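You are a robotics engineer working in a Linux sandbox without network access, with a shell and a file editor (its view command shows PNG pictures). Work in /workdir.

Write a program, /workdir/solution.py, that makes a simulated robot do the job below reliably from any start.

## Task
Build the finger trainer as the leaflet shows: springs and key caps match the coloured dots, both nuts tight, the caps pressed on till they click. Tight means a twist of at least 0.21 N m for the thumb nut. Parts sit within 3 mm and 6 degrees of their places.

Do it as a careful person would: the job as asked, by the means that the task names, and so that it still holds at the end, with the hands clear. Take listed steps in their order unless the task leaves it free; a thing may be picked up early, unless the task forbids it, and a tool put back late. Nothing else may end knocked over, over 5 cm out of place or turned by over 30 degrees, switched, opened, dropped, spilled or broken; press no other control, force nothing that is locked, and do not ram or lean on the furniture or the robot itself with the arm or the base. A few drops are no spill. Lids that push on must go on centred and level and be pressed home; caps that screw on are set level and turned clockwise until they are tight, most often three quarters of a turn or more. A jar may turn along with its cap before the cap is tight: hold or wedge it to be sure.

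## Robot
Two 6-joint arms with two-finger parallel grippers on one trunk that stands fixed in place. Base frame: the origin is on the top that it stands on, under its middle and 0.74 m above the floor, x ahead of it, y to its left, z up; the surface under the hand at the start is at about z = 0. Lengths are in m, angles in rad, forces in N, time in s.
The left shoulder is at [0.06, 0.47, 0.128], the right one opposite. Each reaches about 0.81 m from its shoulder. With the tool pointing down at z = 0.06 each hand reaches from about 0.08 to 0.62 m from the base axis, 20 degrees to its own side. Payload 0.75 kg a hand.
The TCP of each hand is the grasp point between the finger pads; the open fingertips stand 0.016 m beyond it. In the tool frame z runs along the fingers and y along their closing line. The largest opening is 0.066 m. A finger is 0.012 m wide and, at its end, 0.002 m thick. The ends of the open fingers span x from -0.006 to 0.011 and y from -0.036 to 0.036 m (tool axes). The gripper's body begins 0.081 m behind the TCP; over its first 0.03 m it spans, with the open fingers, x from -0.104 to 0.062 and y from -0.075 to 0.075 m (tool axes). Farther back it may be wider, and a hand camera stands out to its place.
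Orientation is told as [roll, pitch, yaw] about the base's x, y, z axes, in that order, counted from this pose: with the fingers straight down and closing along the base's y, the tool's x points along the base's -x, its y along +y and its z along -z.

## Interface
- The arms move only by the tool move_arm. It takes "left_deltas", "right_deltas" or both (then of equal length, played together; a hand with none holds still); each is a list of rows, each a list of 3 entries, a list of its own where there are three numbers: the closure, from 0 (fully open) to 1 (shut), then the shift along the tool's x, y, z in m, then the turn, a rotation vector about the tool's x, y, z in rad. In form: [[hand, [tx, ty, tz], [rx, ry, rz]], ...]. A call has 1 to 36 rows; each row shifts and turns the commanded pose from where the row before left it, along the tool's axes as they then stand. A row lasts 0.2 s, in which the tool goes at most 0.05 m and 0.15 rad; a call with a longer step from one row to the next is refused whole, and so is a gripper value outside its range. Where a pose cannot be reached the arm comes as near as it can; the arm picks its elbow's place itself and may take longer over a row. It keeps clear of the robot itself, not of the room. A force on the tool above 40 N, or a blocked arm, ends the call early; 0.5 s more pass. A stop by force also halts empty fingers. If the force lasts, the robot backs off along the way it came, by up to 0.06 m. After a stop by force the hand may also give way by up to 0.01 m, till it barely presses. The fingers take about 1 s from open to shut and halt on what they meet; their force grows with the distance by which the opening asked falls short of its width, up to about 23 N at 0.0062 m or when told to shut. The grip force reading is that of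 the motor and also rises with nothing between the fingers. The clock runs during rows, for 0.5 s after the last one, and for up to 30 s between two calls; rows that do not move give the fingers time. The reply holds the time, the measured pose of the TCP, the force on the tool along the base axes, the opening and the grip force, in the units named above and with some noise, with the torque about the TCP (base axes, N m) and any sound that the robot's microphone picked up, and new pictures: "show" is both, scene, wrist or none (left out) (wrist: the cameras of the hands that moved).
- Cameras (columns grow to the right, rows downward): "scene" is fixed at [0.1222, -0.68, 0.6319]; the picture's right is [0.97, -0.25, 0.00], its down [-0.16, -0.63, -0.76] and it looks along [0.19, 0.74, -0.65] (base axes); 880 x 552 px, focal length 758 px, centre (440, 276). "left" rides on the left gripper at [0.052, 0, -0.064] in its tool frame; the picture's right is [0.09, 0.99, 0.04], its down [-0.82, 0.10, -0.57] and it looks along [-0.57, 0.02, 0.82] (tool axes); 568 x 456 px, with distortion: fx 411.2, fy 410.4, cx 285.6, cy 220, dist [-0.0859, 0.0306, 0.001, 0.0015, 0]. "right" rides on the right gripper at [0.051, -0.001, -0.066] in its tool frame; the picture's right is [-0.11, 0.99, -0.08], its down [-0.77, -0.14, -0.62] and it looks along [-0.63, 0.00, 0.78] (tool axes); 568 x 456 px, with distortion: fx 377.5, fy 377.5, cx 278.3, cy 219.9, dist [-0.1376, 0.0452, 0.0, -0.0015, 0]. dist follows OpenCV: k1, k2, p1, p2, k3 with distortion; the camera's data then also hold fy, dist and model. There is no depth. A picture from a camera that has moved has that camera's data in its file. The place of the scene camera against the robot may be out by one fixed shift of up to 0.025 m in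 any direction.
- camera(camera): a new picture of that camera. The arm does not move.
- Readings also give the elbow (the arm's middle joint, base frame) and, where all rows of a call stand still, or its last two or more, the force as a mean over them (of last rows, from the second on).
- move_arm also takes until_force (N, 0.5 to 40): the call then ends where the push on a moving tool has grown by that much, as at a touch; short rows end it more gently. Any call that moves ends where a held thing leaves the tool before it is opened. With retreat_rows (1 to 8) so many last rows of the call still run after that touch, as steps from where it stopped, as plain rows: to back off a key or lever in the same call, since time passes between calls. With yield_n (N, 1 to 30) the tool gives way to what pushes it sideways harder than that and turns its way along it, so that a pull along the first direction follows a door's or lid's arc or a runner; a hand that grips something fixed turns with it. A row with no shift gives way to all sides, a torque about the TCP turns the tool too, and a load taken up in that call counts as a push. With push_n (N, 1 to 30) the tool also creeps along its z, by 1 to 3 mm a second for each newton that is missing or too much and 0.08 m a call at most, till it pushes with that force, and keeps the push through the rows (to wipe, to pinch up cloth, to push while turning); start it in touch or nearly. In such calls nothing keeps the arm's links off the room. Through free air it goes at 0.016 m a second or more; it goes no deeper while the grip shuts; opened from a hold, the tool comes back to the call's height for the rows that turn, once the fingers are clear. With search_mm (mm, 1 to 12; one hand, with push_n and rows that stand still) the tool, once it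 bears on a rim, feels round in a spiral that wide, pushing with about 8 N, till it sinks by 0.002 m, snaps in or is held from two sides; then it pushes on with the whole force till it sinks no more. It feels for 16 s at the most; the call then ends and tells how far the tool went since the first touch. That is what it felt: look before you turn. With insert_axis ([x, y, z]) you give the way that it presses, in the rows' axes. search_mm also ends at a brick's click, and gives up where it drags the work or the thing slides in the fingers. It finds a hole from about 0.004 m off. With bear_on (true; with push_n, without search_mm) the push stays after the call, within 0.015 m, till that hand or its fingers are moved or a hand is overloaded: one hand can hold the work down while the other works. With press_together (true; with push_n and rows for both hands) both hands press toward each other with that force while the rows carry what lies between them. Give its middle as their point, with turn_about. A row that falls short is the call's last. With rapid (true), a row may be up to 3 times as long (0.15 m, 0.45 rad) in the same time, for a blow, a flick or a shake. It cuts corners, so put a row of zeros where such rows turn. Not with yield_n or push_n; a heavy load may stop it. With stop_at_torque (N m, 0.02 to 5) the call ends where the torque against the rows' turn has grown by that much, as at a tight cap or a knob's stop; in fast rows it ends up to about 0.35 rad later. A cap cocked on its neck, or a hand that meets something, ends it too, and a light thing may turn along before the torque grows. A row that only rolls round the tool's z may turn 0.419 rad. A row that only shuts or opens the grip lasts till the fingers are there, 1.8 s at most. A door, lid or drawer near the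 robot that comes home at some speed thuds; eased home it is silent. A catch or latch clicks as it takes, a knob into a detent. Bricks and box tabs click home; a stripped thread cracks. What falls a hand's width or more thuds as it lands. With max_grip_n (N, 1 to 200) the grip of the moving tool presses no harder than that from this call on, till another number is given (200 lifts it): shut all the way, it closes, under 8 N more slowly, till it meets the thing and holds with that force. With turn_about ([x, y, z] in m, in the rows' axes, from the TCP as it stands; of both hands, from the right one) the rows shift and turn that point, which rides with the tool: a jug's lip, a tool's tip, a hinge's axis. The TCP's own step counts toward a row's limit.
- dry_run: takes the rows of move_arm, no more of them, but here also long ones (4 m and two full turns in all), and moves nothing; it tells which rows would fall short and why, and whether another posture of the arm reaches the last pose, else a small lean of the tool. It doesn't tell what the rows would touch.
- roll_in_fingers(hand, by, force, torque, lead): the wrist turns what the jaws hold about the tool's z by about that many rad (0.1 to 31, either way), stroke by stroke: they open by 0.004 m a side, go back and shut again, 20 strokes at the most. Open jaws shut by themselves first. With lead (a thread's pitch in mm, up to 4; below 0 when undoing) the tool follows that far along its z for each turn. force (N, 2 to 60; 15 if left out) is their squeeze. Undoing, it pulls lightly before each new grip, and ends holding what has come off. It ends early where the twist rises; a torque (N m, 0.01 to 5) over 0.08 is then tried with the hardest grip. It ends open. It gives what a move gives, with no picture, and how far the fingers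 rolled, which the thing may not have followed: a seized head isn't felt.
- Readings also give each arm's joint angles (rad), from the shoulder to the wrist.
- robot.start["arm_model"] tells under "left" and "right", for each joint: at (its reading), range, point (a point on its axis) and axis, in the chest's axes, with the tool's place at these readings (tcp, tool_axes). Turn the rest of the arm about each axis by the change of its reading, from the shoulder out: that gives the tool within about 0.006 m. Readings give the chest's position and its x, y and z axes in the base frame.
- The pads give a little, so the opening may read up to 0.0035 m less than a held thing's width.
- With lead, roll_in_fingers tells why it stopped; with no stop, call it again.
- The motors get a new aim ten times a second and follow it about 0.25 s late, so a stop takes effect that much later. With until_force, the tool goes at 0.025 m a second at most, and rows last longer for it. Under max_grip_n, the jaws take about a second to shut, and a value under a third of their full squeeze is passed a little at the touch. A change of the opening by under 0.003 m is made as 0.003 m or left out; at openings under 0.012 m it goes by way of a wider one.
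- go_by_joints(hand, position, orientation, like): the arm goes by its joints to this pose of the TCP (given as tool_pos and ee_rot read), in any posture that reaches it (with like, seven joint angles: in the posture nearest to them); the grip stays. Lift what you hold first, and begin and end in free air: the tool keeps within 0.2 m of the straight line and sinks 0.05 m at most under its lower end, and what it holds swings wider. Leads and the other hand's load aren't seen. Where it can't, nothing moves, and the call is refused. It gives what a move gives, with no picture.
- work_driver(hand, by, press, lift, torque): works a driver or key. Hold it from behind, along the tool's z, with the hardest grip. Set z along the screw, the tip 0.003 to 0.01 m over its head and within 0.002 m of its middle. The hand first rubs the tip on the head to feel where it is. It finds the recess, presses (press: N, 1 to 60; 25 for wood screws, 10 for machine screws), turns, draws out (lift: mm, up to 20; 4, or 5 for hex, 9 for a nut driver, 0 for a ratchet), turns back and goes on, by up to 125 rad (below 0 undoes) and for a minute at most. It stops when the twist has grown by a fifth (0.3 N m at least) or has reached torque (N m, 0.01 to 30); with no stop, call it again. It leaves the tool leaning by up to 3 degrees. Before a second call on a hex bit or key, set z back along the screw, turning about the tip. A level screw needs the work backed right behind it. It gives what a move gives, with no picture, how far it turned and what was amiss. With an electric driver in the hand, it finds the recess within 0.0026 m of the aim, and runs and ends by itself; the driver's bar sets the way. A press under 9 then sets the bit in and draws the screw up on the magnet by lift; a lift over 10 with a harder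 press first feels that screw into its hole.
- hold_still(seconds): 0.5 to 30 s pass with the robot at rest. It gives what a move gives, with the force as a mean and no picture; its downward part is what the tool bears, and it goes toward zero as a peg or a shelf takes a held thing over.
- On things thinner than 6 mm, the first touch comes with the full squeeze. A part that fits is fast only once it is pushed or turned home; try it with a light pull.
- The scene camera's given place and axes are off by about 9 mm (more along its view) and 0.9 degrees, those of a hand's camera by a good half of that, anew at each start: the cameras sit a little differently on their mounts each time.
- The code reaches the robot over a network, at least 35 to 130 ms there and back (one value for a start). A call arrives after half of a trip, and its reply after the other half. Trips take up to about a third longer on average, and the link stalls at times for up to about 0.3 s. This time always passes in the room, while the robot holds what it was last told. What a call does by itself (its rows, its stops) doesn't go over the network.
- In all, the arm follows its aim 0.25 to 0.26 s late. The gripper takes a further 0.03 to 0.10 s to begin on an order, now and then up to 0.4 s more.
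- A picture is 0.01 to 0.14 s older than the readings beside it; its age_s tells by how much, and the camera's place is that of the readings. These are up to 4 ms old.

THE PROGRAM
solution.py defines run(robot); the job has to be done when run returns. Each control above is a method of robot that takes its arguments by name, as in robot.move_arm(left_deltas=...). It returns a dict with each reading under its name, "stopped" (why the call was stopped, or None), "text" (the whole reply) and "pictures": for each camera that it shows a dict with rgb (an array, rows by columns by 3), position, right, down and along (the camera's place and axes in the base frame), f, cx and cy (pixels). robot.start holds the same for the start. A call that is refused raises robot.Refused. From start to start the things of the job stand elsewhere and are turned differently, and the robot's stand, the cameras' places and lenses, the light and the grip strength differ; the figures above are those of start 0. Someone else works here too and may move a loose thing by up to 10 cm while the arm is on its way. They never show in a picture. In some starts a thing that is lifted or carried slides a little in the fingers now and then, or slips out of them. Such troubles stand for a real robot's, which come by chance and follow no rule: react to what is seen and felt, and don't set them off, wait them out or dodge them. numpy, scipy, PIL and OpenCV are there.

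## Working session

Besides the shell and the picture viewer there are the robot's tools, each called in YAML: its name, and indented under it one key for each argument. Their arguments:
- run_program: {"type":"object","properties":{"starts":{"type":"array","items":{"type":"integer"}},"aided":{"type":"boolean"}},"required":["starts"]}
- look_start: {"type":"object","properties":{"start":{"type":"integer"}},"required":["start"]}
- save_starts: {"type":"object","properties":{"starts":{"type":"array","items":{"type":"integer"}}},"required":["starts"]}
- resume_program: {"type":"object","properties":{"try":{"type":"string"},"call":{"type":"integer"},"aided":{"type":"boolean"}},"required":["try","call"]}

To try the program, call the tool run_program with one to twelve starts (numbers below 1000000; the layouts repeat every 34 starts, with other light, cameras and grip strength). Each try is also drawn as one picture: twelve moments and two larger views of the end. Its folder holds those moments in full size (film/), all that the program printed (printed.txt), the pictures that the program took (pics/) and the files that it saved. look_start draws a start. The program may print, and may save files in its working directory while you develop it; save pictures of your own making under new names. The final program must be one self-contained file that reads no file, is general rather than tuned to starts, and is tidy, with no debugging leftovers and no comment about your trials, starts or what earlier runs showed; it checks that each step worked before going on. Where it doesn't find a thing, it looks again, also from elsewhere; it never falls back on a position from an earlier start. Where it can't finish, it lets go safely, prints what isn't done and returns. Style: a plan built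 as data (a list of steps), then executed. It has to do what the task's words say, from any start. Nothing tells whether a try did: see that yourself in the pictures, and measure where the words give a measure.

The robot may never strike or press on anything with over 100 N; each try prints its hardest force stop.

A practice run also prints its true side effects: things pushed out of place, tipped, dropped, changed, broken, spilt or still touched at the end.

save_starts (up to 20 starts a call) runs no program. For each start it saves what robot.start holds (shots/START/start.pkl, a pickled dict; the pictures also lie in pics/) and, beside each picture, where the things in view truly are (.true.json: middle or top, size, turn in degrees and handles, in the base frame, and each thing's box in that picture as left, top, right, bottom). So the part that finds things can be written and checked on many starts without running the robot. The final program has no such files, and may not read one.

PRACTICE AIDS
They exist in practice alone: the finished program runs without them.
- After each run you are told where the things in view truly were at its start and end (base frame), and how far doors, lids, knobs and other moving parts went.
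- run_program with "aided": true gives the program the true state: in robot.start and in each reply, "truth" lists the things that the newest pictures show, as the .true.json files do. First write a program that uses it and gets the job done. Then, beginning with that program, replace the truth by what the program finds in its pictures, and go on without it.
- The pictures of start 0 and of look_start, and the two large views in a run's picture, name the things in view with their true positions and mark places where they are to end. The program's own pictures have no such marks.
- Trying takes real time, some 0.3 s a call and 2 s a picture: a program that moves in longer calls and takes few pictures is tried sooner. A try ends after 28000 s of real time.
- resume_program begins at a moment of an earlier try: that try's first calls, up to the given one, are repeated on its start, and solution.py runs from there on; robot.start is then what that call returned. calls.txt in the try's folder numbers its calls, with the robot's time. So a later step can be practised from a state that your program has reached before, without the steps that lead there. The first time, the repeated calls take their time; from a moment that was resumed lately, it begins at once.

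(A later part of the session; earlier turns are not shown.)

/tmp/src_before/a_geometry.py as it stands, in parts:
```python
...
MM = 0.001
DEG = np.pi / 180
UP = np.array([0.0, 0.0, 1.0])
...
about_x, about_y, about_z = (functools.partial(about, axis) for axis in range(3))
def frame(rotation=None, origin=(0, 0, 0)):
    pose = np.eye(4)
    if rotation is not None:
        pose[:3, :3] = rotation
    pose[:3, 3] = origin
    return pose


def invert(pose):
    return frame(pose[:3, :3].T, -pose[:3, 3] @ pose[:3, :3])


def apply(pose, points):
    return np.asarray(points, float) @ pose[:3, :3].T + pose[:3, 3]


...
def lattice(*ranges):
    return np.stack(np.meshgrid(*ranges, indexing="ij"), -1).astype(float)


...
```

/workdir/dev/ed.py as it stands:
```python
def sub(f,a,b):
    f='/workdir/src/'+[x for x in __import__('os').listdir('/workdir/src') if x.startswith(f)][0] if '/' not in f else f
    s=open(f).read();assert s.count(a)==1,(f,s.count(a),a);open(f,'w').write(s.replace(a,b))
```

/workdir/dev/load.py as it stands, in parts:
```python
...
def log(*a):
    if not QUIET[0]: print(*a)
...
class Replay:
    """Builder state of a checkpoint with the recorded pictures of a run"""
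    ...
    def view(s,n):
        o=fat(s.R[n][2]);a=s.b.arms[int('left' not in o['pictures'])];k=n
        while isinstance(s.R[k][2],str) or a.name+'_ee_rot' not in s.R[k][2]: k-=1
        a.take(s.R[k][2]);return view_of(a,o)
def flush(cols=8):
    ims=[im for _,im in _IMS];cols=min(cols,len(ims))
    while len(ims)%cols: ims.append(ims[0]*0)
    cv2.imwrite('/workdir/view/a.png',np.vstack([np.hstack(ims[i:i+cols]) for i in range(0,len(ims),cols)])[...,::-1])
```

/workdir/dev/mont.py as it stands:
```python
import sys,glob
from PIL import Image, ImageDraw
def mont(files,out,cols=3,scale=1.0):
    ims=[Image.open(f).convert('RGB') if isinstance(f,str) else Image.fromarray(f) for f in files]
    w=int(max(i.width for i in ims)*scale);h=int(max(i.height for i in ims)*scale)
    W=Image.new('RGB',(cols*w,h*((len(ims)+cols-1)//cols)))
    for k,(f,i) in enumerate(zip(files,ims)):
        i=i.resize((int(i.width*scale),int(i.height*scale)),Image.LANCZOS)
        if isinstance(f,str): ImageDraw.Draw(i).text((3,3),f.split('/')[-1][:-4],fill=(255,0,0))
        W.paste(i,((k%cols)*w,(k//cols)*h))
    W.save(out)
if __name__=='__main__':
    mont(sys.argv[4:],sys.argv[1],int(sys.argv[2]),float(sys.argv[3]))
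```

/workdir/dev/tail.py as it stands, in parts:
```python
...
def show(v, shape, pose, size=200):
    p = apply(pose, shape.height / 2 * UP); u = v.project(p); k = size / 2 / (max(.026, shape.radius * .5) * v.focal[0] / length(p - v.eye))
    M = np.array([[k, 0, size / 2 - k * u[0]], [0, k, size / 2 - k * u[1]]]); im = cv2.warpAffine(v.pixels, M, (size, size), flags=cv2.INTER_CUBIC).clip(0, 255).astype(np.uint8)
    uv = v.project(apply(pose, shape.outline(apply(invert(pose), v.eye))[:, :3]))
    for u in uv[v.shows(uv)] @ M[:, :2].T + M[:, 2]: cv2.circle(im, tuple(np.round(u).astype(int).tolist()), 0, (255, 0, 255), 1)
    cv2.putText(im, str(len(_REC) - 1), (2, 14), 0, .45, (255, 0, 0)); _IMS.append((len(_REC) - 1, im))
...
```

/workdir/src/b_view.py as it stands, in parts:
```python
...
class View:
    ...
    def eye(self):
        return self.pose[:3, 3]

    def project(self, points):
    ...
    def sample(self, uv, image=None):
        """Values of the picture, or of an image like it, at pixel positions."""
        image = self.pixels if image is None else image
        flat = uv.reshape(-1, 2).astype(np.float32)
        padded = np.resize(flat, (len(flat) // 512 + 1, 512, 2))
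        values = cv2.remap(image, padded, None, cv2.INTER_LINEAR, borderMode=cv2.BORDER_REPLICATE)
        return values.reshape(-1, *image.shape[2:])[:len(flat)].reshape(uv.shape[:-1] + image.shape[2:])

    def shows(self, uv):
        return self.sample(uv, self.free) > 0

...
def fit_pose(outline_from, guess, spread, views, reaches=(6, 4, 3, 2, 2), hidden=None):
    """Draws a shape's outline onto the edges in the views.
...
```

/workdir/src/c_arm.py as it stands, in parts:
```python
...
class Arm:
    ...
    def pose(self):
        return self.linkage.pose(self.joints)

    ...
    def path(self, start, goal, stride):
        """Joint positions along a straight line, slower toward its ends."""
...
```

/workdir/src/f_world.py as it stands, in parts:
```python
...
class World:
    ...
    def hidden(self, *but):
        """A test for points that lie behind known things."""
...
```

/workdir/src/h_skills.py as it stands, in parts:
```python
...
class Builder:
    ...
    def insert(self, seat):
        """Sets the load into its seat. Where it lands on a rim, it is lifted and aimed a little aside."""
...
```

```bash
cd /workdir && cat dev/t16.py; python dev/t16.py 021_start14:379 021_start14:381 021_start14:382 021_start14:480 021_start3:347 021_start3:349 021_start9:377 021_start9:379 021_start4:322; dev/lg 021_start14 480 491 -s; dev/lg 021_start14 525 556
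```

```text
import pickle,sys,numpy as np,cv2
# t16.py run:call ...   raw wrist pictures, cropped to the fingers and enlarged
ims=[]
for a in sys.argv[1:]:
    r,n=a.split(':');o=pickle.load(open(f'/workdir/runs/{r}/rec.pkl','rb'))[int(n)][2]
    im=cv2.imdecode(list(o['pictures'].values())[0]['rgb'],1)
    I=dict(pickle.load(open(f'/workdir/runs/{r}/ims.pkl','rb')))
    ims.append(np.vstack([cv2.resize(im[100:340,140:380],(400,400),interpolation=cv2.INTER_CUBIC),cv2.resize(I[int(n)],(400,400),interpolation=cv2.INTER_NEAREST)]))
cv2.imwrite('/workdir/view/a.png',np.hstack(ims)[...,::-1])
[480 1000] hover [-1.59 5.56 0 -0.16 -0.16 0.04] 0.68 0.53 94
[482 1002] sink [-0.91 -1.14 12.49] [1 -0 0] 3.2
[483 1003] sink [-0.35 0.43 11.89] [-0 -3 3] 2.0
[484 1004] sink [-0.13 0.21 10.18] [2 -4 5] 2.2
[485 1005] sink [0.28 0.37 7.68] [2 -3 1] 2.7
[486 1006] sink [0.68 0.6 6.2 ] [-3 -5 -1] 2.7
[487 1007] sink [0.98 0.89 5.61] [-5 -6 -1] 4.5
[488 1007] sink [-0.16 0.61 1.2 ] [-3 -5 -2] 4.5
[489 1008] sink [-0.29 0.61 -0.2 ] [-4 -5 -3] 3.2
[490 1009] gripped 0.0174 0.0117 23.6 [-3.98 -5.41 -3.37 0.82 0.25 0.2 ]
[491 1010] TROUBLE mount plunger the plunger did not come between the fingers
[491 1010] CHECKPOINT
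[491 1010] STEP check_hand
[525 1127] hover [3.46 2.71 0 -0.08 -0.17 0.04] 0.7 0.57 95
[533 1135] gripped 0.0114 0.0117 23.7 [8 -2.87 -5.26 -0.06 0.16 0.87]
[535 1144] slid? [0.75 -77.84 0.04 1.45 0.45 -2.73] 0.24 0.61
[535 1144] in hand [0 -0 0 -0 0 0] 0.69 0.52 48 0.0108 SLID
[536 1149] in hand [2.19 4.17 -0 -0.12 -0 -0.1 ] 0.7 0.56 46 0.0105 
[552 1168] placed [8.61 -6.88 0 -0.62 -0.75 0.66] 0.55 0.46 115
[556 1187] inspected [3.86 -9.73 0.01 -0.01 -1.95 0.74] 102 0.64 0.62 310
[556 1187] MOVE plunger plain right [119.23 2.03 1.99] tilt 102 pitch 55 cost 4.7 Traceback (most recent call last):
  File "/workdir/dev/t16.py", line 8, in <module>
    ims.append(np.vstack([cv2.resize(im[100:340,140:380],(400,400),interpolation=cv2.INTER_CUBIC),cv2.resize(I[int(n)],(400,400),interpolation=cv2.INTER_NEAREST)]))
                                                                                                             ~^^^^^^^^
KeyError: 379
```

View /workdir/view/a.png

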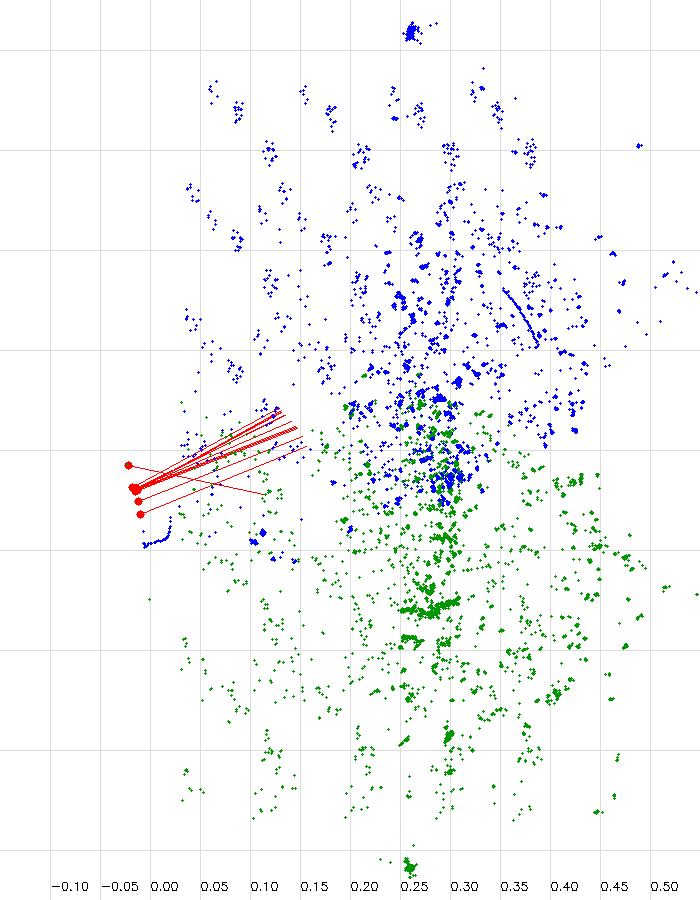

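```bash
cd /workdir && cat > dev/raw.py <<'E'
import pickle,sys,numpy as np,cv2
# raw.py run:call ...  whole wrist pictures
ims=[]
for a in sys.argv[1:]:
    r,n=a.split(':');o=pickle.load(open(f'/workdir/runs/{r}/rec.pkl','rb'))[int(n)][2]
    im=cv2.resize(cv2.imdecode(list(o['pictures'].values())[0]['rgb'],1),(500,400),interpolation=cv2.INTER_AREA);cv2.putText(im,a,(3,14),0,.5,(255,0,0));ims.append(im)
c=min(3,len(ims))
while len(ims)%c: ims.append(ims[0]*0)
cv2.imwrite('/workdir/view/a.png',np.vstack([np.hstack(ims[i:i+c]) for i in range(0,len(ims),c)])[...,::-1])
E
python dev/raw.py 021_start14:379 021_start14:381 021_start14:382 021_start14:480 021_start3:347 021_start3:349 021_start9:377 021_start9:379 021_start4:322
```

```text
Traceback (most recent call last):
  File "/workdir/dev/raw.py", line 6, in <module>
    im=cv2.resize(cv2.imdecode(list(o['pictures'].values())[0]['rgb'],1),(500,400),interpolation=cv2.INTER_AREA);cv2.putText(im,a,(3,14),0,.5,(255,0,0));ims.append(im)
                               ~~~~~~~~~~~~~~~~~~~~~~~~~~~~^^^
IndexError: list index out of range
```

View /workdir/view/a.png

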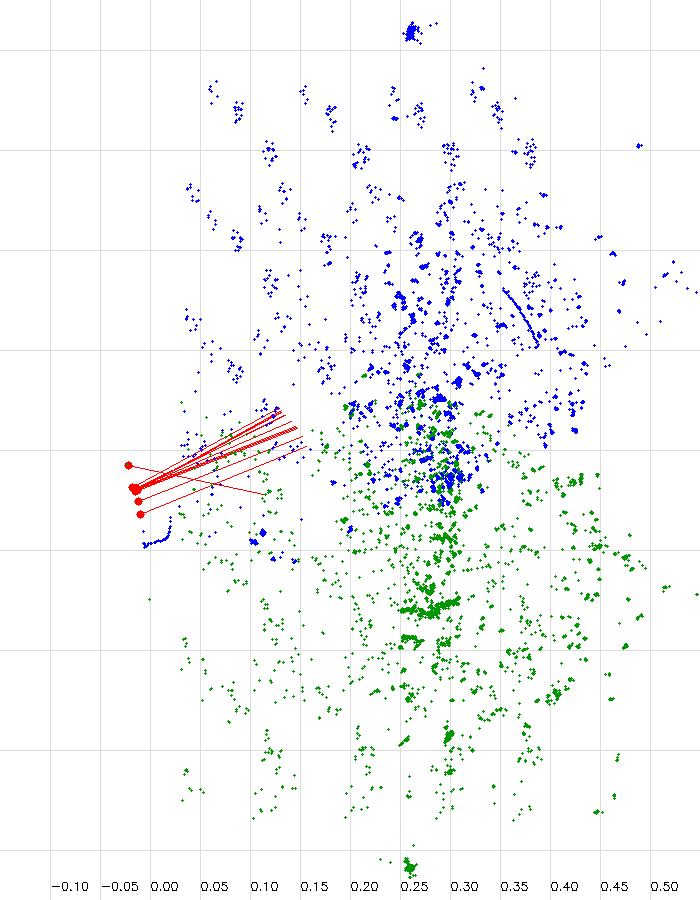

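```bash
cd /workdir && python - <<'E'
import sys;sys.path.insert(0,'dev')
from ed import sub
sub('/workdir/dev/raw.py',"o=pickle.load(open(f'/workdir/runs/{r}/rec.pkl','rb'))[int(n)][2]","o=next(x[2] for x in pickle.load(open(f'/workdir/runs/{r}/rec.pkl','rb'))[int(n):] if x[2]['pictures'])")
E
python dev/raw.py 021_start14:379 021_start14:381 021_start14:382 021_start14:480 021_start3:347 021_start3:349 021_start9:377 021_start9:379 021_start4:322
```

```text
(no output)
```

View /workdir/view/a.png

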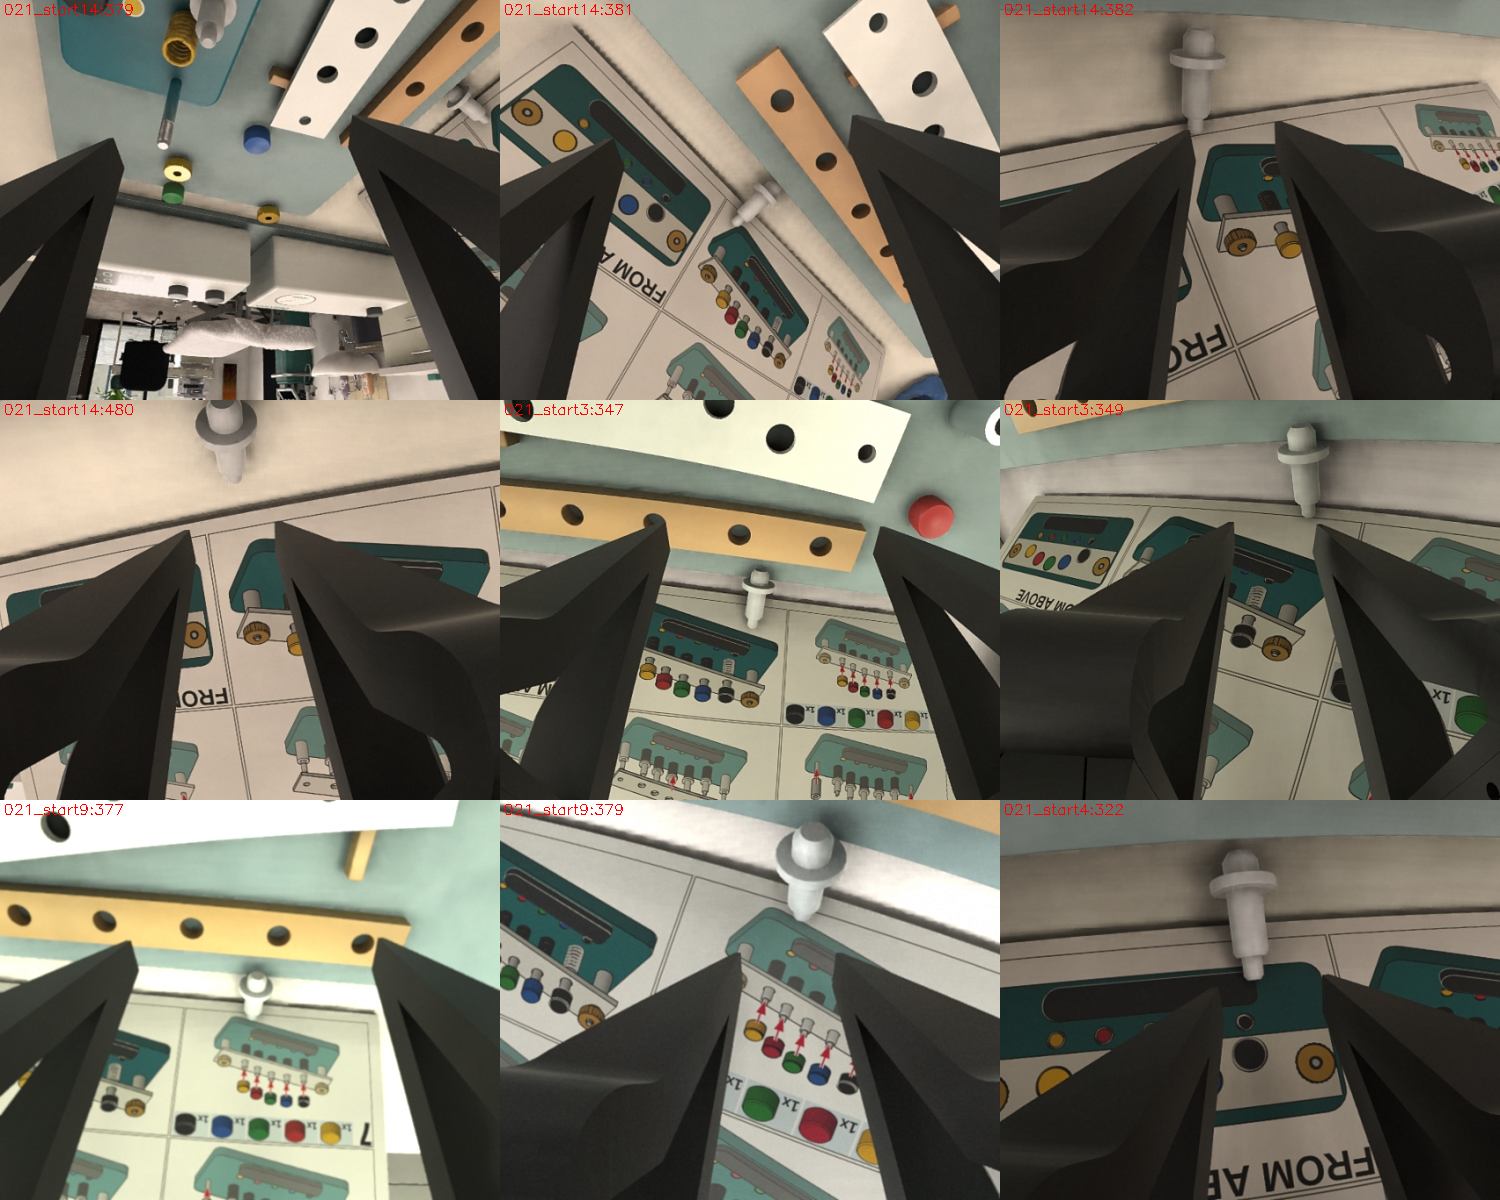

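```bash
cd /workdir/dev && python - <<'E'
import json
for t in json.load(open('/workdir/shots/14/pics/000_scene.true.json')): 
    if not any(k in str(t) for k in('spring','plunger','cap','spacer','nut')): print(t)
E
cat > t30.py <<'E'
from load import *
from scipy.optimize import minimize
ims=[]
for s in sys.argv[1:]:
    r=Replay(f'021_start{s}',f'021_start{s}/ck51.pkl');w=r.w
    V=[r.view(n) for n in range(27,52) if r.R[n][2]['pictures']]
    # mat frame: x along, y pointing toward the robot
    def plane(d,lean,yaw): return w.mat.pose@frame(about_z(yaw)@about_x(lean),(0,-w.mat.shape.half[1]-d,0))
    g=lattice(np.arange(-.12,.12,.002),[0],np.arange(.01,.15,.002))[:,0]
    def score(x):
        P=apply(plane(*x),g);A=[];M=[]
        for v in V:
            uv=v.project(P);m=v.shows(uv)
            if m.mean()<.05: continue
            a=v.sample(uv).sum(2);a=a-cv2.GaussianBlur(a,(0,0),6);A.append(a*m);M.append(m)
        A=np.array(A);n=np.sum(M,0)
        return np.sum(A.sum(0)**2-(A**2).sum(0))/np.sum((n-1)*(A**2).sum(0)+1e-9)
    t=time.time();X=[(d,l*DEG,0) for d in np.arange(0,.06,.004) for l in range(15,55,3)];S=[score(x) for x in X];x=np.array(X[np.argmax(S)])
    o=minimize(lambda u:-score(x+u*(.01,.1,.1)),np.zeros(3),method='Nelder-Mead',options=dict(xatol=.01,fatol=.001,initial_simplex=np.r_[np.zeros((1,3)),np.eye(3)*.3]));x=x+o.x*(.01,.1,.1)
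    print(s,round(w.scale,3),x*(1e3,1/DEG,1/DEG),round(-o.fun,2),round(max(S),2),round(time.time()-t,1),flush=True)
    P=apply(plane(*x),lattice(np.arange(.3,-.3,-.0012),[0],np.arange(.3,-.02,-.0012))[:,0]);T=0;N=1e-6
    for v in V: uv=v.project(P);m=v.shows(uv)[...,None];T=T+v.sample(uv)*m;N=N+m
    ims.append((T/N).transpose(1,0,2).astype(np.uint8))
cv2.imwrite('/workdir/view/a.png',np.vstack([np.hstack(ims[i:i+3]) for i in range(0,len(ims),3)])[...,::-1])
E
python t30.py 0 1 2 3 4 5 9 10 11 13 14 19
```

```text
time_s
things
0 0.994 [32.64 30.02  0.02] 0.97 0.96 4.2
1 0.957 [32.4  30.17 -2.37] 0.95 0.76 4.6
2 1.034 [20.01 30.05 -0.1 ] 0.95 0.95 4.3
3 1.059 [16.22 29.78 -0.36] 0.93 0.92 4.3
4 1.02 [29.76 29.89 -0.34] 0.93 0.89 4.5
5 0.988 [32.45 30.08 -1.37] 0.95 0.9 4.5
9 1.0 [25.78 29.41 -0.5 ] 0.91 0.89 4.3
10 1.051 [16.57 29.78 -0.38] 0.93 0.92 4.3
11 0.958 [32.73 29.97 -0.02] 0.94 0.92 4.5
13 1.028 [23.32 30.75  0.68] 0.91 0.89 5.4
14 0.974 [28.79 29.8   0.23] 0.92 0.91 4.6
19 1.005 [30.09 29.93  0.02] 0.96 0.87 4.5
```

View /workdir/view/a.png

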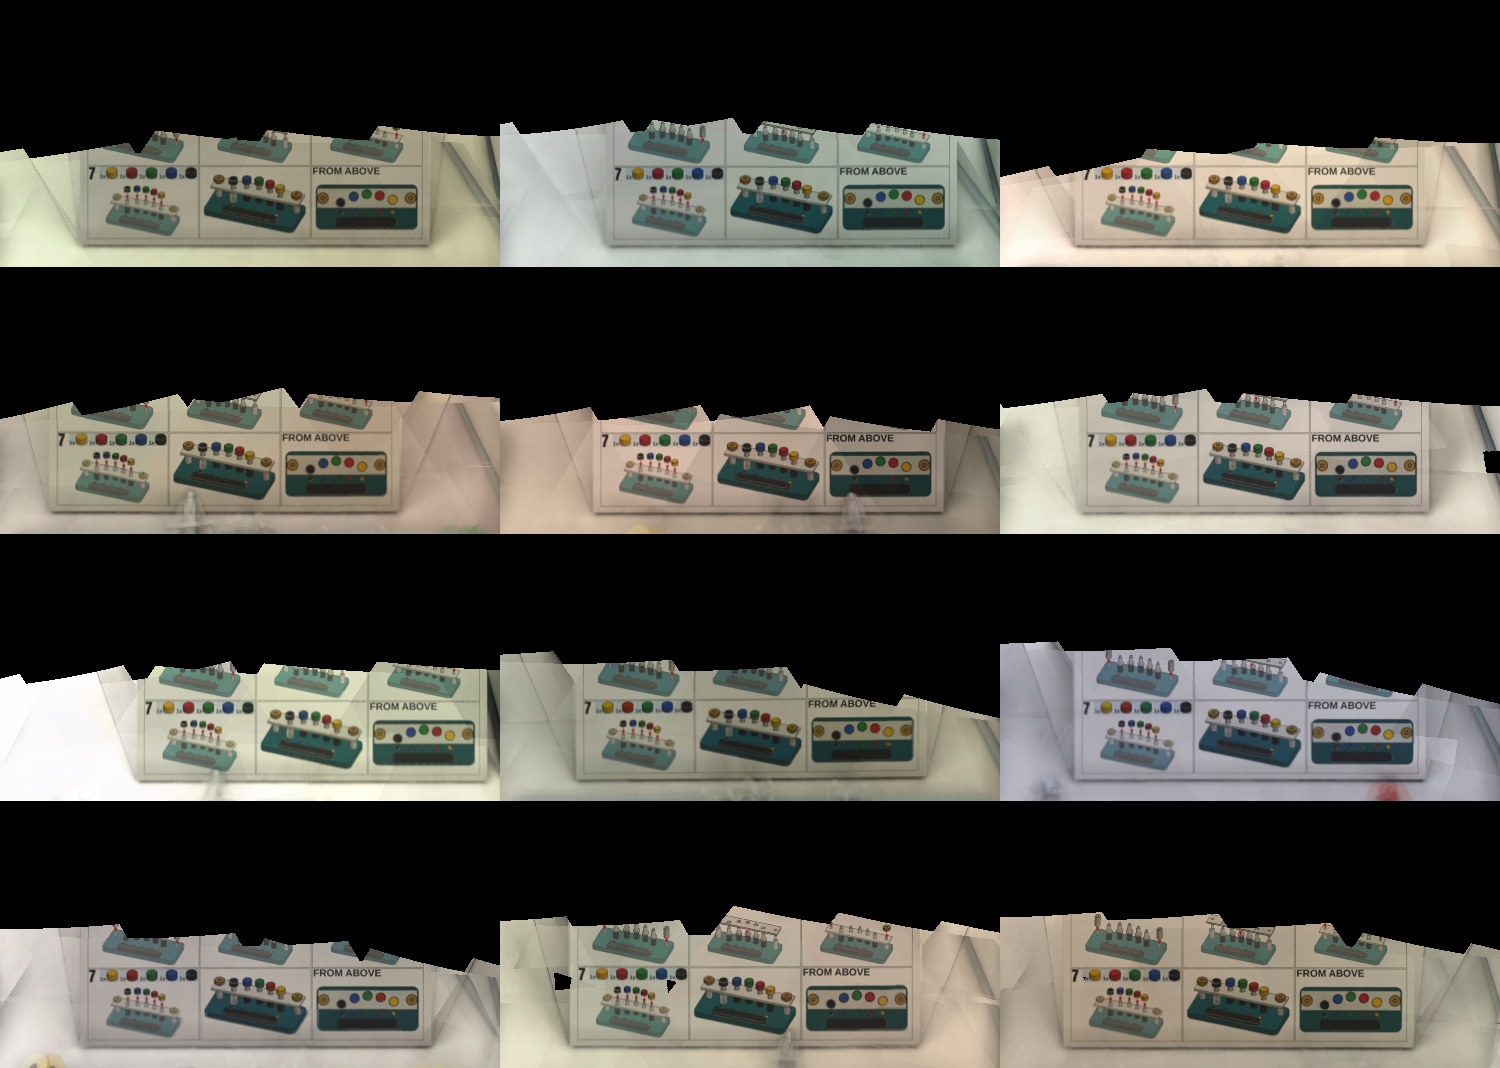

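```bash
cd /workdir && grep -h TROUBLE runs/021_start13/log.txt; n=$(grep "does not go" runs/021_start13/log.txt | head -1 | sed 's/\[\([0-9]*\).*/\1/'); dev/lg 021_start13 $((n-125)) $((n+3)) | grep -v "base \|CHECK" | cut -c1-150; for s in 0 1 2 3 4 5 9 10 11 13 14 19; do echo -n "$s: "; awk '/STEP mount/{k=$NF;n=0} /landed/{n++; if(n>1) printf "%s%s ", k, $1}' runs/021_start$s/log.txt; echo; done
```

```text
[998 1378] TROUBLE mount red cap the cap does not go into its place
[875 1256] placed [2.52 1.7 -0 0.89 -1.16 0.26] 0.81 0.64 56
[875 1256] STEP mount red cap
[875 1256] MOVE cap red right [402.55 -150.07 8.13] tilt 0 pitch -10 cost 0.4 
[876 1260] hover [-0 -0.09 -0 -1.99 1.93 -0.02] 0.84 0.81 56
[883 1266] gripped 0.0234 0.0245 33.0 [-3.3 6.21 -1.95 1.13 -0.29 0.71]
[885 1271] in hand [-0.77 -4.88 -0 -0.18 0.23 0.21] 0.85 0.7 34 0.0234 
[897 1281] landed [0.14 0.15 8.07] 9.5
[898 1284] slid? [-0.53 14.23 0 -0.23 0.26 -3.21] 0.16 0.74
[898 1284] in hand [0 0 -0 0 -0 0] 0.82 0.66 37 0.0234 SLID
[899 1287] in hand [0.12 3.56 0 -0.14 0 0.1 ] 0.74 0.55 37 0.0234 
[913 1298] landed [0.26 0.3 8.27] 7.3
[914 1301] in hand [-0.14 7.17 0 -0.07 0.03 0.06] 0.84 0.72 37 0.0234 
[933 1316] landed [0.29 0.62 8.05] 8.9
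[934 1319] in hand [0.37 5.8 0 -0.06 0.04 0.05] 0.83 0.77 37 0.0234 
[948 1330] landed [-0.35 0.79 8.28] 7.4
[949 1333] in hand [0.24 5.54 0 -0.08 0.03 0.07] 0.86 0.78 37 0.0234 
[960 1342] landed [0.11 0.25 8.15] 7.0
[961 1344] in hand [-0.02 6.68 -0 -0.07 0 0.07] 0.85 0.77 37 0.0234 
[972 1353] landed [0.18 0.41 8.23] 7.4
[973 1356] in hand [0.19 6.25 -0 -0.08 0.03 0.08] 0.84 0.76 37 0.0234 
[985 1366] landed [-0.1 -0.21 8.14] 8.5
[986 1368] in hand [0.41 3.99 0 -0.1 0.03 0.09] 0.78 0.63 37 0.0234 
[998 1378] landed [-0.59 0.24 8.28] 8.1
[998 1378] TROUBLE mount red cap the cap does not go into its place
[998 1378] STEP check_hand
[999 1379] STEP audit
0: 
1: cap[885 cap[897 cap[911 cap[925 cap[941 cap[1018 cap[1037 cap[1057 cap[1076 cap[1099 cap[1123 cap[1142 
2: spacer[427 spacer[495 spacer[530 
3: 
4: spacer[527 cap[927 
5: plate[516 
9: spacer[640 
10: spacer[523 spacer[562 cap[1559 
11: spring[225 spring[233 spring[245 spring[258 spring[269 spring[281 spring[294 
13: spacer[491 nut[577 nut[699 cap[913 cap[933 cap[948 cap[960 cap[972 cap[985 cap[998 
14: 
19: spring[149 spacer[432 spacer[510 cap[859 cap[905 cap[915 cap[927 cap[939 cap[950 cap[964 cap[978 cap[1048 
```

```bash
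cd /workdir && dev/lg 021_start13 949 986 -s | cut -c1-110; grep -h -B3 "placed" runs/021_start{1,2,4,9,10,13,19}/log.txt | grep -A3 "SOUND" | grep placed | sed 's/  */ /g; s/\[ /[/g' | awk '{print $7,$8,$9}' | tr '\n' ';'; python dev/t16.py 021_start13:885 021_start13:949 021_start19:906 021_start1:886
```

```text
[949 1333] in hand [0.24 5.54 0 -0.08 0.03 0.07] 0.86 0.78 37 0.0234 
[949 1333] base [-1.9 -0.42 -0.79 0.08 0.01 0.04] 0.81 91
[951 1335] sink [-0.24 0.19 21.4 ] [-0 0 2] 3.1
[952 1335] sink [-0.65 0.06 18.91] [-0 0 2] 3.0
[953 1336] sink [-0.19 0.07 18.89] [0 -2 2] 1.8
[954 1337] sink [0.97 0.35 17.96] [-1 -7 -3] 3.0
[955 1338] sink [0.06 0.53 13.89] [-1 -3 -4] 3.1
[956 1338] sink [0.01 0.39 12.08] [-2 -5 -5] 3.3
[957 1339] sink [-0.66 -0.73 8.99] [-1 -4 -2] 2.9
[958 1340] sink [-0.32 -0.7 8.59] [-2 -5 2] 2.1
[959 1341] sink [0.34 -0.15 8.56] [-2 -9 3] 2.6
[960 1342] sink [1.06 -0.06 8.15] [-2 -10 3] 7.0
[960 1342] landed [0.11 0.25 8.15] 7.0
[961 1344] in hand [-0.02 6.68 -0 -0.07 0 0.07] 0.85 0.77 37 0.0234 
[961 1344] base [-2.16 -0.41 -0.2 -0.14 0.04 0.14] 0.77 99
[963 1346] sink [-0.12 0.58 20.6 ] [-1 2 1] 3.4
[964 1347] sink [-0.1 0.55 17.99] [-1 -0 1] 3.3
[965 1348] sink [-0.22 -0.92 16.2 ] [-1 -0 1] 3.2
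[966 1348] sink [-0.17 -1.12 14.7 ] [-1 -0 1] 3.6
[967 1349] sink [0.54 -0.6 14.49] [-2 -1 3] 2.5
[968 1350] sink [-0.26 0.07 10 ] [-1 -0 1] 2.6
[969 1351] sink [-0.13 -0.01 8.89] [-1 -1 1] 2.8
[970 1352] sink [0.04 -0.07 8.18] [-2 -3 1] 3.0
[971 1352] sink [0.62 -0.13 8.07] [-2 -5 1] 6.0
[972 1353] sink [1.24 -0.08 8.23] [-2 -10 3] 7.4
[972 1353] landed [0.18 0.41 8.23] 7.4
[973 1356] in hand [0.19 6.25 -0 -0.08 0.03 0.08] 0.84 0.76 37 0.0234 
[973 1356] base [-1 -0.57 0.9 0.09 0.17 -0.19] 0.71 87
[975 1358] sink [0 -0.02 22.12] [2 3 2] 3.3
[976 1358] sink [0.62 -0.09 21.7 ] [2 -1 2] 3.7
[977 1359] sink [-0.22 0.21 17.32] [2 3 2] 2.8
[978 1360] sink [0.16 0.17 14.9 ] [1 -1 -2] 3.8
[979 1361] sink [0.27 0.1 13.7 ] [1 -1 -2] 3.3
[980 1362] sink [-0.21 0.16 10.2 ] [1 -1 -4] 2.4
[981 1362] sink [0.1 0.23 9.7 ] [1 -2 -4] 2.3
[982 1363] sink [-0.18 0.04 8.2 ] [1 -2 -4] 6.6
[983 1364] sink [-0.16 0.17 8.19] [0 -4 3] 3.1
[984 1365] sink [-0.16 0.17 8.29] [0 -4 3] 3.4
[985 1366] sink [0.56 0.01 8.14] [-0 -11 0] 8.5
[985 1366] landed [-0.1 -0.21 8.14] 8.5
[986 1368] in hand [0.41 3.99 0 -0.1 0.03 0.09] 0.78 0.63 37 0.0234 
[986 1368] base [-1.49 -0.81 -0.94 0.08 -0.26 0.12] 0.77 99
-0.77 0.57 -0.05];-0.61 0.86 0.29];-0.63 0.52 0.13];-0.83 1.13 0.12];-0.6 0.96 0.39];-1.02 0.74 -0.46];0.77 0.62 -0.21];-1.54 0.18 -0.26];-0.49 0.26 -0.21];-0.92 0.56 0.17];-0.65 1.03 -0.2;-0.49 0.2 -0.1;-2.25 0.34 0.2;-0.89 0.38 -0.11];0.12 0.84 0.1;-1.44 0.79 -0.36];-0.72 0.16 -0.67];1.05 0.9 -0.23];-0.8 0.07 -0.25];-0.42 0.8 -0.35];-0.98 0.16 0.03];-0.47 -0.05 -0.41];-0.3 0.3 -0.37];-1.19 0.54 0.03];0.5 -1.43 -0.06];0.87 -1.7 0.38];0.89 -1.16 0.26];-0.35 -1.14 -0.04];1.44 -0.03 0.49];-0.7 -0.23 -0.31];-1.57 0.92 0.49];-1.36 -0.25 0.05];-0.85 0.6 0.01];-0.57 0.24 -0.02];
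```

View /workdir/view/a.png

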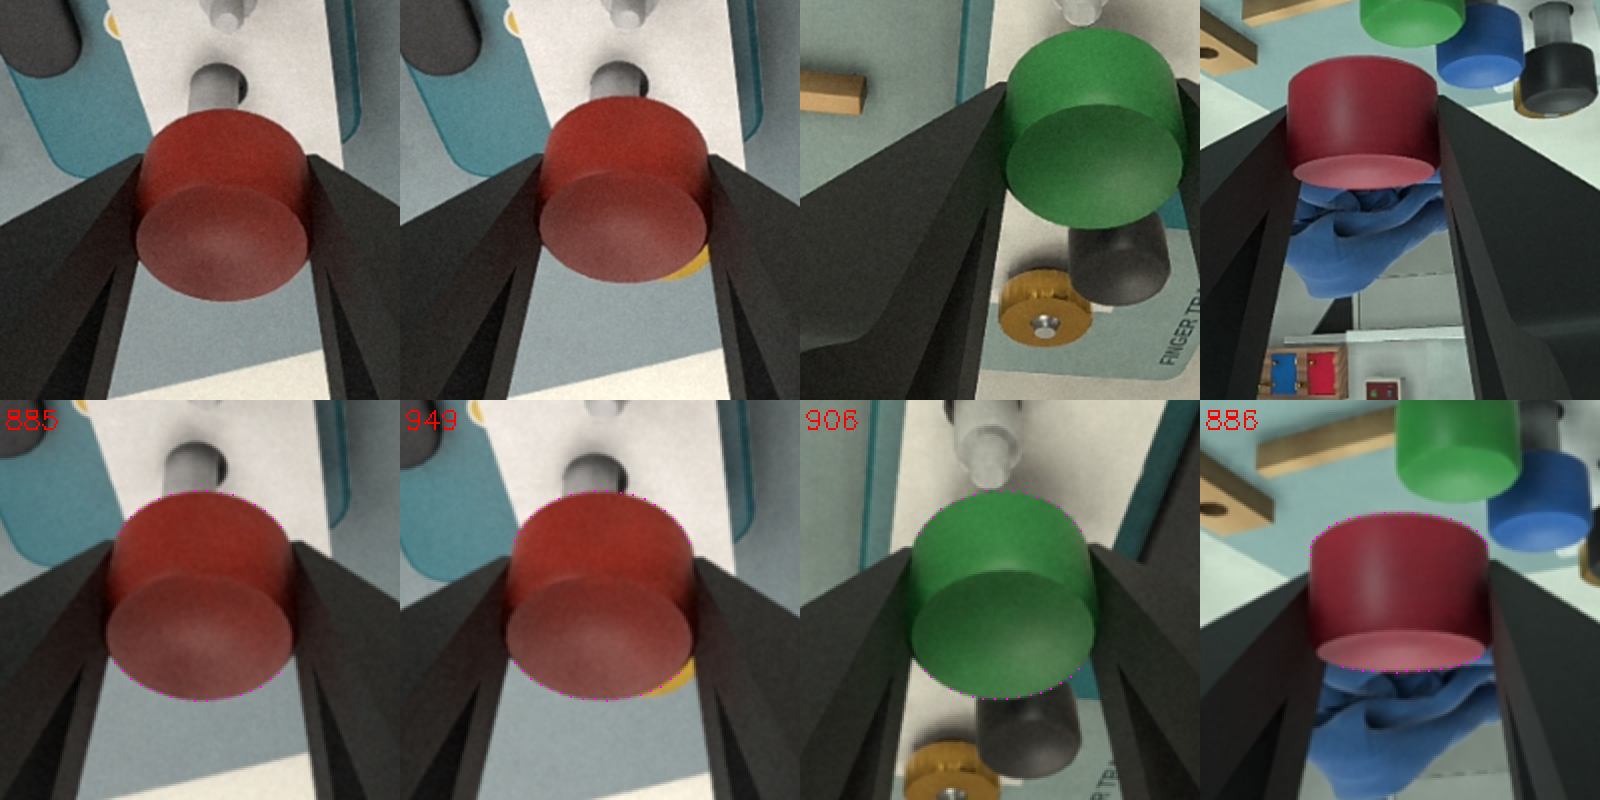

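```bash
cd /workdir/dev && cat > t31.py <<'E'
from load import *
import re
for s in sys.argv[1:]:
    L=open(f'/workdir/runs/021_start{s}/log.txt').read().splitlines();k=0
    for i,l in enumerate(L):
        if 'STEP audit' in l:
            a=int(l[1:].split()[0]);b=next(int(m[1:].split()[0]) for m in L[i:] if 'CHECKPOINT' in m)
            r=Replay(f'021_start{s}',f'021_start{s}/ck{b}.pkl');w=r.w
            if not w.plate_is_on: continue
            V=[r.view(n) for n in range(a+1,b+1) if r.R[n][2]['pictures']];out=[];k+=1
            capped=[c.point[0] for c in w.mounted if c.kind=='cap']
            for seat,p in w.mounted.items():
                if seat.kind=='cap' or seat.kind=='plunger' and seat.point[0] not in capped:
                    f=fit_pose(p.shape.outline,p.pose,[.02,.02,.001,.7*MM,.7*MM,.4*MM],V,(5,4,3,2,2),w.hidden(p))
                    d=apply(invert(p.pose)@f.pose,p.shape.height*UP)*1e3
                    out.append('%s%5.1f%5.1f%5.1f (%.2f)'%(seat.kind[0],*d,f.support))
                    if k==1 and seat.kind=='plunger' and seat.point[0]>0:
                        for v in V: show(v,p.shape,f.pose,250)
            print(s,b,' '.join(out))
flush(6)
E
python t31.py 13 1 9 10 0
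```

```text
13 1003 p  0.4 -1.0 44.1 (0.56) p -0.2 -1.5 44.1 (0.57) c  0.3 -1.3 15.0 (0.85) c  0.5 -1.3 15.0 (0.80) c  0.2 -1.1 15.1 (0.78)
13 1112 c  0.6 -1.3 15.2 (0.84) c  0.6 -1.3 15.1 (0.85) c  0.5 -1.1 15.2 (0.82) c -0.5 -0.8 15.2 (0.87) c  0.9 -0.1 15.2 (0.87)
1 1147 p -0.6  0.5 41.1 (0.56) c -0.4  0.3 13.9 (0.78) c -0.5  0.5 13.9 (0.77) c -0.1  0.3 14.0 (0.74) c  0.6  0.3 14.0 (0.77)
1 1288 c -0.4  0.5 13.7 (0.83) c -0.5  0.6 13.7 (0.81) c -0.2  0.6 13.6 (0.82) c  0.5  0.3 13.5 (0.88) c -0.6  0.6 13.8 (0.87)
9 1038 p -0.1  0.5 43.0 (0.44) p -0.5  0.6 42.9 (0.33) p -0.8  0.9 42.6 (0.38) p -0.7 -0.5 43.0 (0.28) p -0.3  0.1 42.7 (0.30)
9 1141 p -0.3  0.3 42.9 (0.57) p -0.4  0.4 42.8 (0.49) p -0.7  1.0 42.6 (0.52) p -0.4  0.9 43.1 (0.35) p -0.6  0.0 42.6 (0.38)
9 1377 c -1.4  0.2 14.3 (0.76) c -0.2  0.0 14.5 (0.78) c -0.1  0.9 14.3 (0.76) c -0.4 -0.1 14.2 (0.82) c -0.8 -0.3 14.4 (0.85)
10 765 p -0.2  0.6 45.1 (0.42) p -0.7 -0.6 44.9 (0.45) p  0.2 -0.3 45.1 (0.46) p -0.7  0.2 45.1 (0.49) p -0.3  0.5 45.1 (0.50)
10 874 p -0.2  0.4 45.0 (0.43) p -0.7 -0.8 44.8 (0.46) p  0.1 -0.6 45.2 (0.45) p -0.3  0.2 45.0 (0.45) p  0.3  0.4 45.1 (0.43)
10 1097 p -0.3  0.2 45.0 (0.51) p -0.6 -1.1 44.9 (0.56) p  0.5 -0.6 45.0 (0.50) p -0.7 -0.3 45.0 (0.52) p  0.1 -0.4 45.3 (0.55)
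10 1201 p -0.2  0.2 45.0 (0.55) p -0.4 -1.2 45.1 (0.53) p  0.3 -0.7 45.0 (0.52) p -0.6 -0.1 45.0 (0.53) p -0.1  0.4 45.1 (0.50)
10 1305 p -0.1  0.2 45.1 (0.57) p -0.4 -1.0 45.2 (0.56) p  0.4 -0.6 45.1 (0.57) p -0.6 -0.1 45.0 (0.51) p -0.1  0.2 45.0 (0.52)
10 1411 p -0.4 -0.1 45.0 (0.53) p -0.7 -1.1 45.0 (0.57) p  0.3 -0.9 45.0 (0.49) p -0.5 -0.6 45.2 (0.47) p -0.0 -0.1 45.2 (0.48)
10 1657 c -0.2  0.7 15.4 (0.77) c -0.3  0.4 15.6 (0.81) c  0.4 -0.1 15.5 (0.81) c  0.2 -0.2 15.6 (0.84) c -0.5 -0.1 15.7 (0.86)
0 799 p  0.7  0.4 42.5 (0.62) p -0.2 -0.5 42.5 (0.55) p -0.6 -0.5 42.5 (0.47) p  0.1 -0.2 42.5 (0.58) p  0.9 -1.2 42.7 (0.46)
0 897 p  1.0  0.9 42.4 (0.61) p -0.0 -0.4 42.5 (0.56) p -0.3 -0.4 42.4 (0.50) p -0.2 -0.2 42.6 (0.48) p  1.2 -1.3 42.4 (0.54)
0 1003 p  0.8  0.8 42.5 (0.61) p -0.0 -0.4 42.5 (0.56) p -0.3 -0.3 42.5 (0.49) p -0.4 -0.0 42.5 (0.46) p  0.8 -1.1 42.5 (0.53)
0 1106 p  0.3  0.8 42.3 (0.63) p -0.3 -0.5 42.3 (0.57) p -0.4 -0.5 42.4 (0.49) p -0.4  0.4 42.5 (0.48) p  0.9 -1.0 42.5 (0.54)
0 1191 p  0.7  0.8 42.6 (0.65) p  0.1 -0.7 42.6 (0.60) p -0.3 -0.7 42.5 (0.56) p  0.6 -0.5 42.5 (0.54) p  1.1 -1.3 42.4 (0.54)
0 1276 p  0.3  0.8 42.4 (0.60) p  0.1 -0.8 42.4 (0.57) p -0.4 -0.7 42.4 (0.50) p  0.4 -0.4 42.4 (0.58) p  0.8 -1.1 42.4 (0.53)
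```

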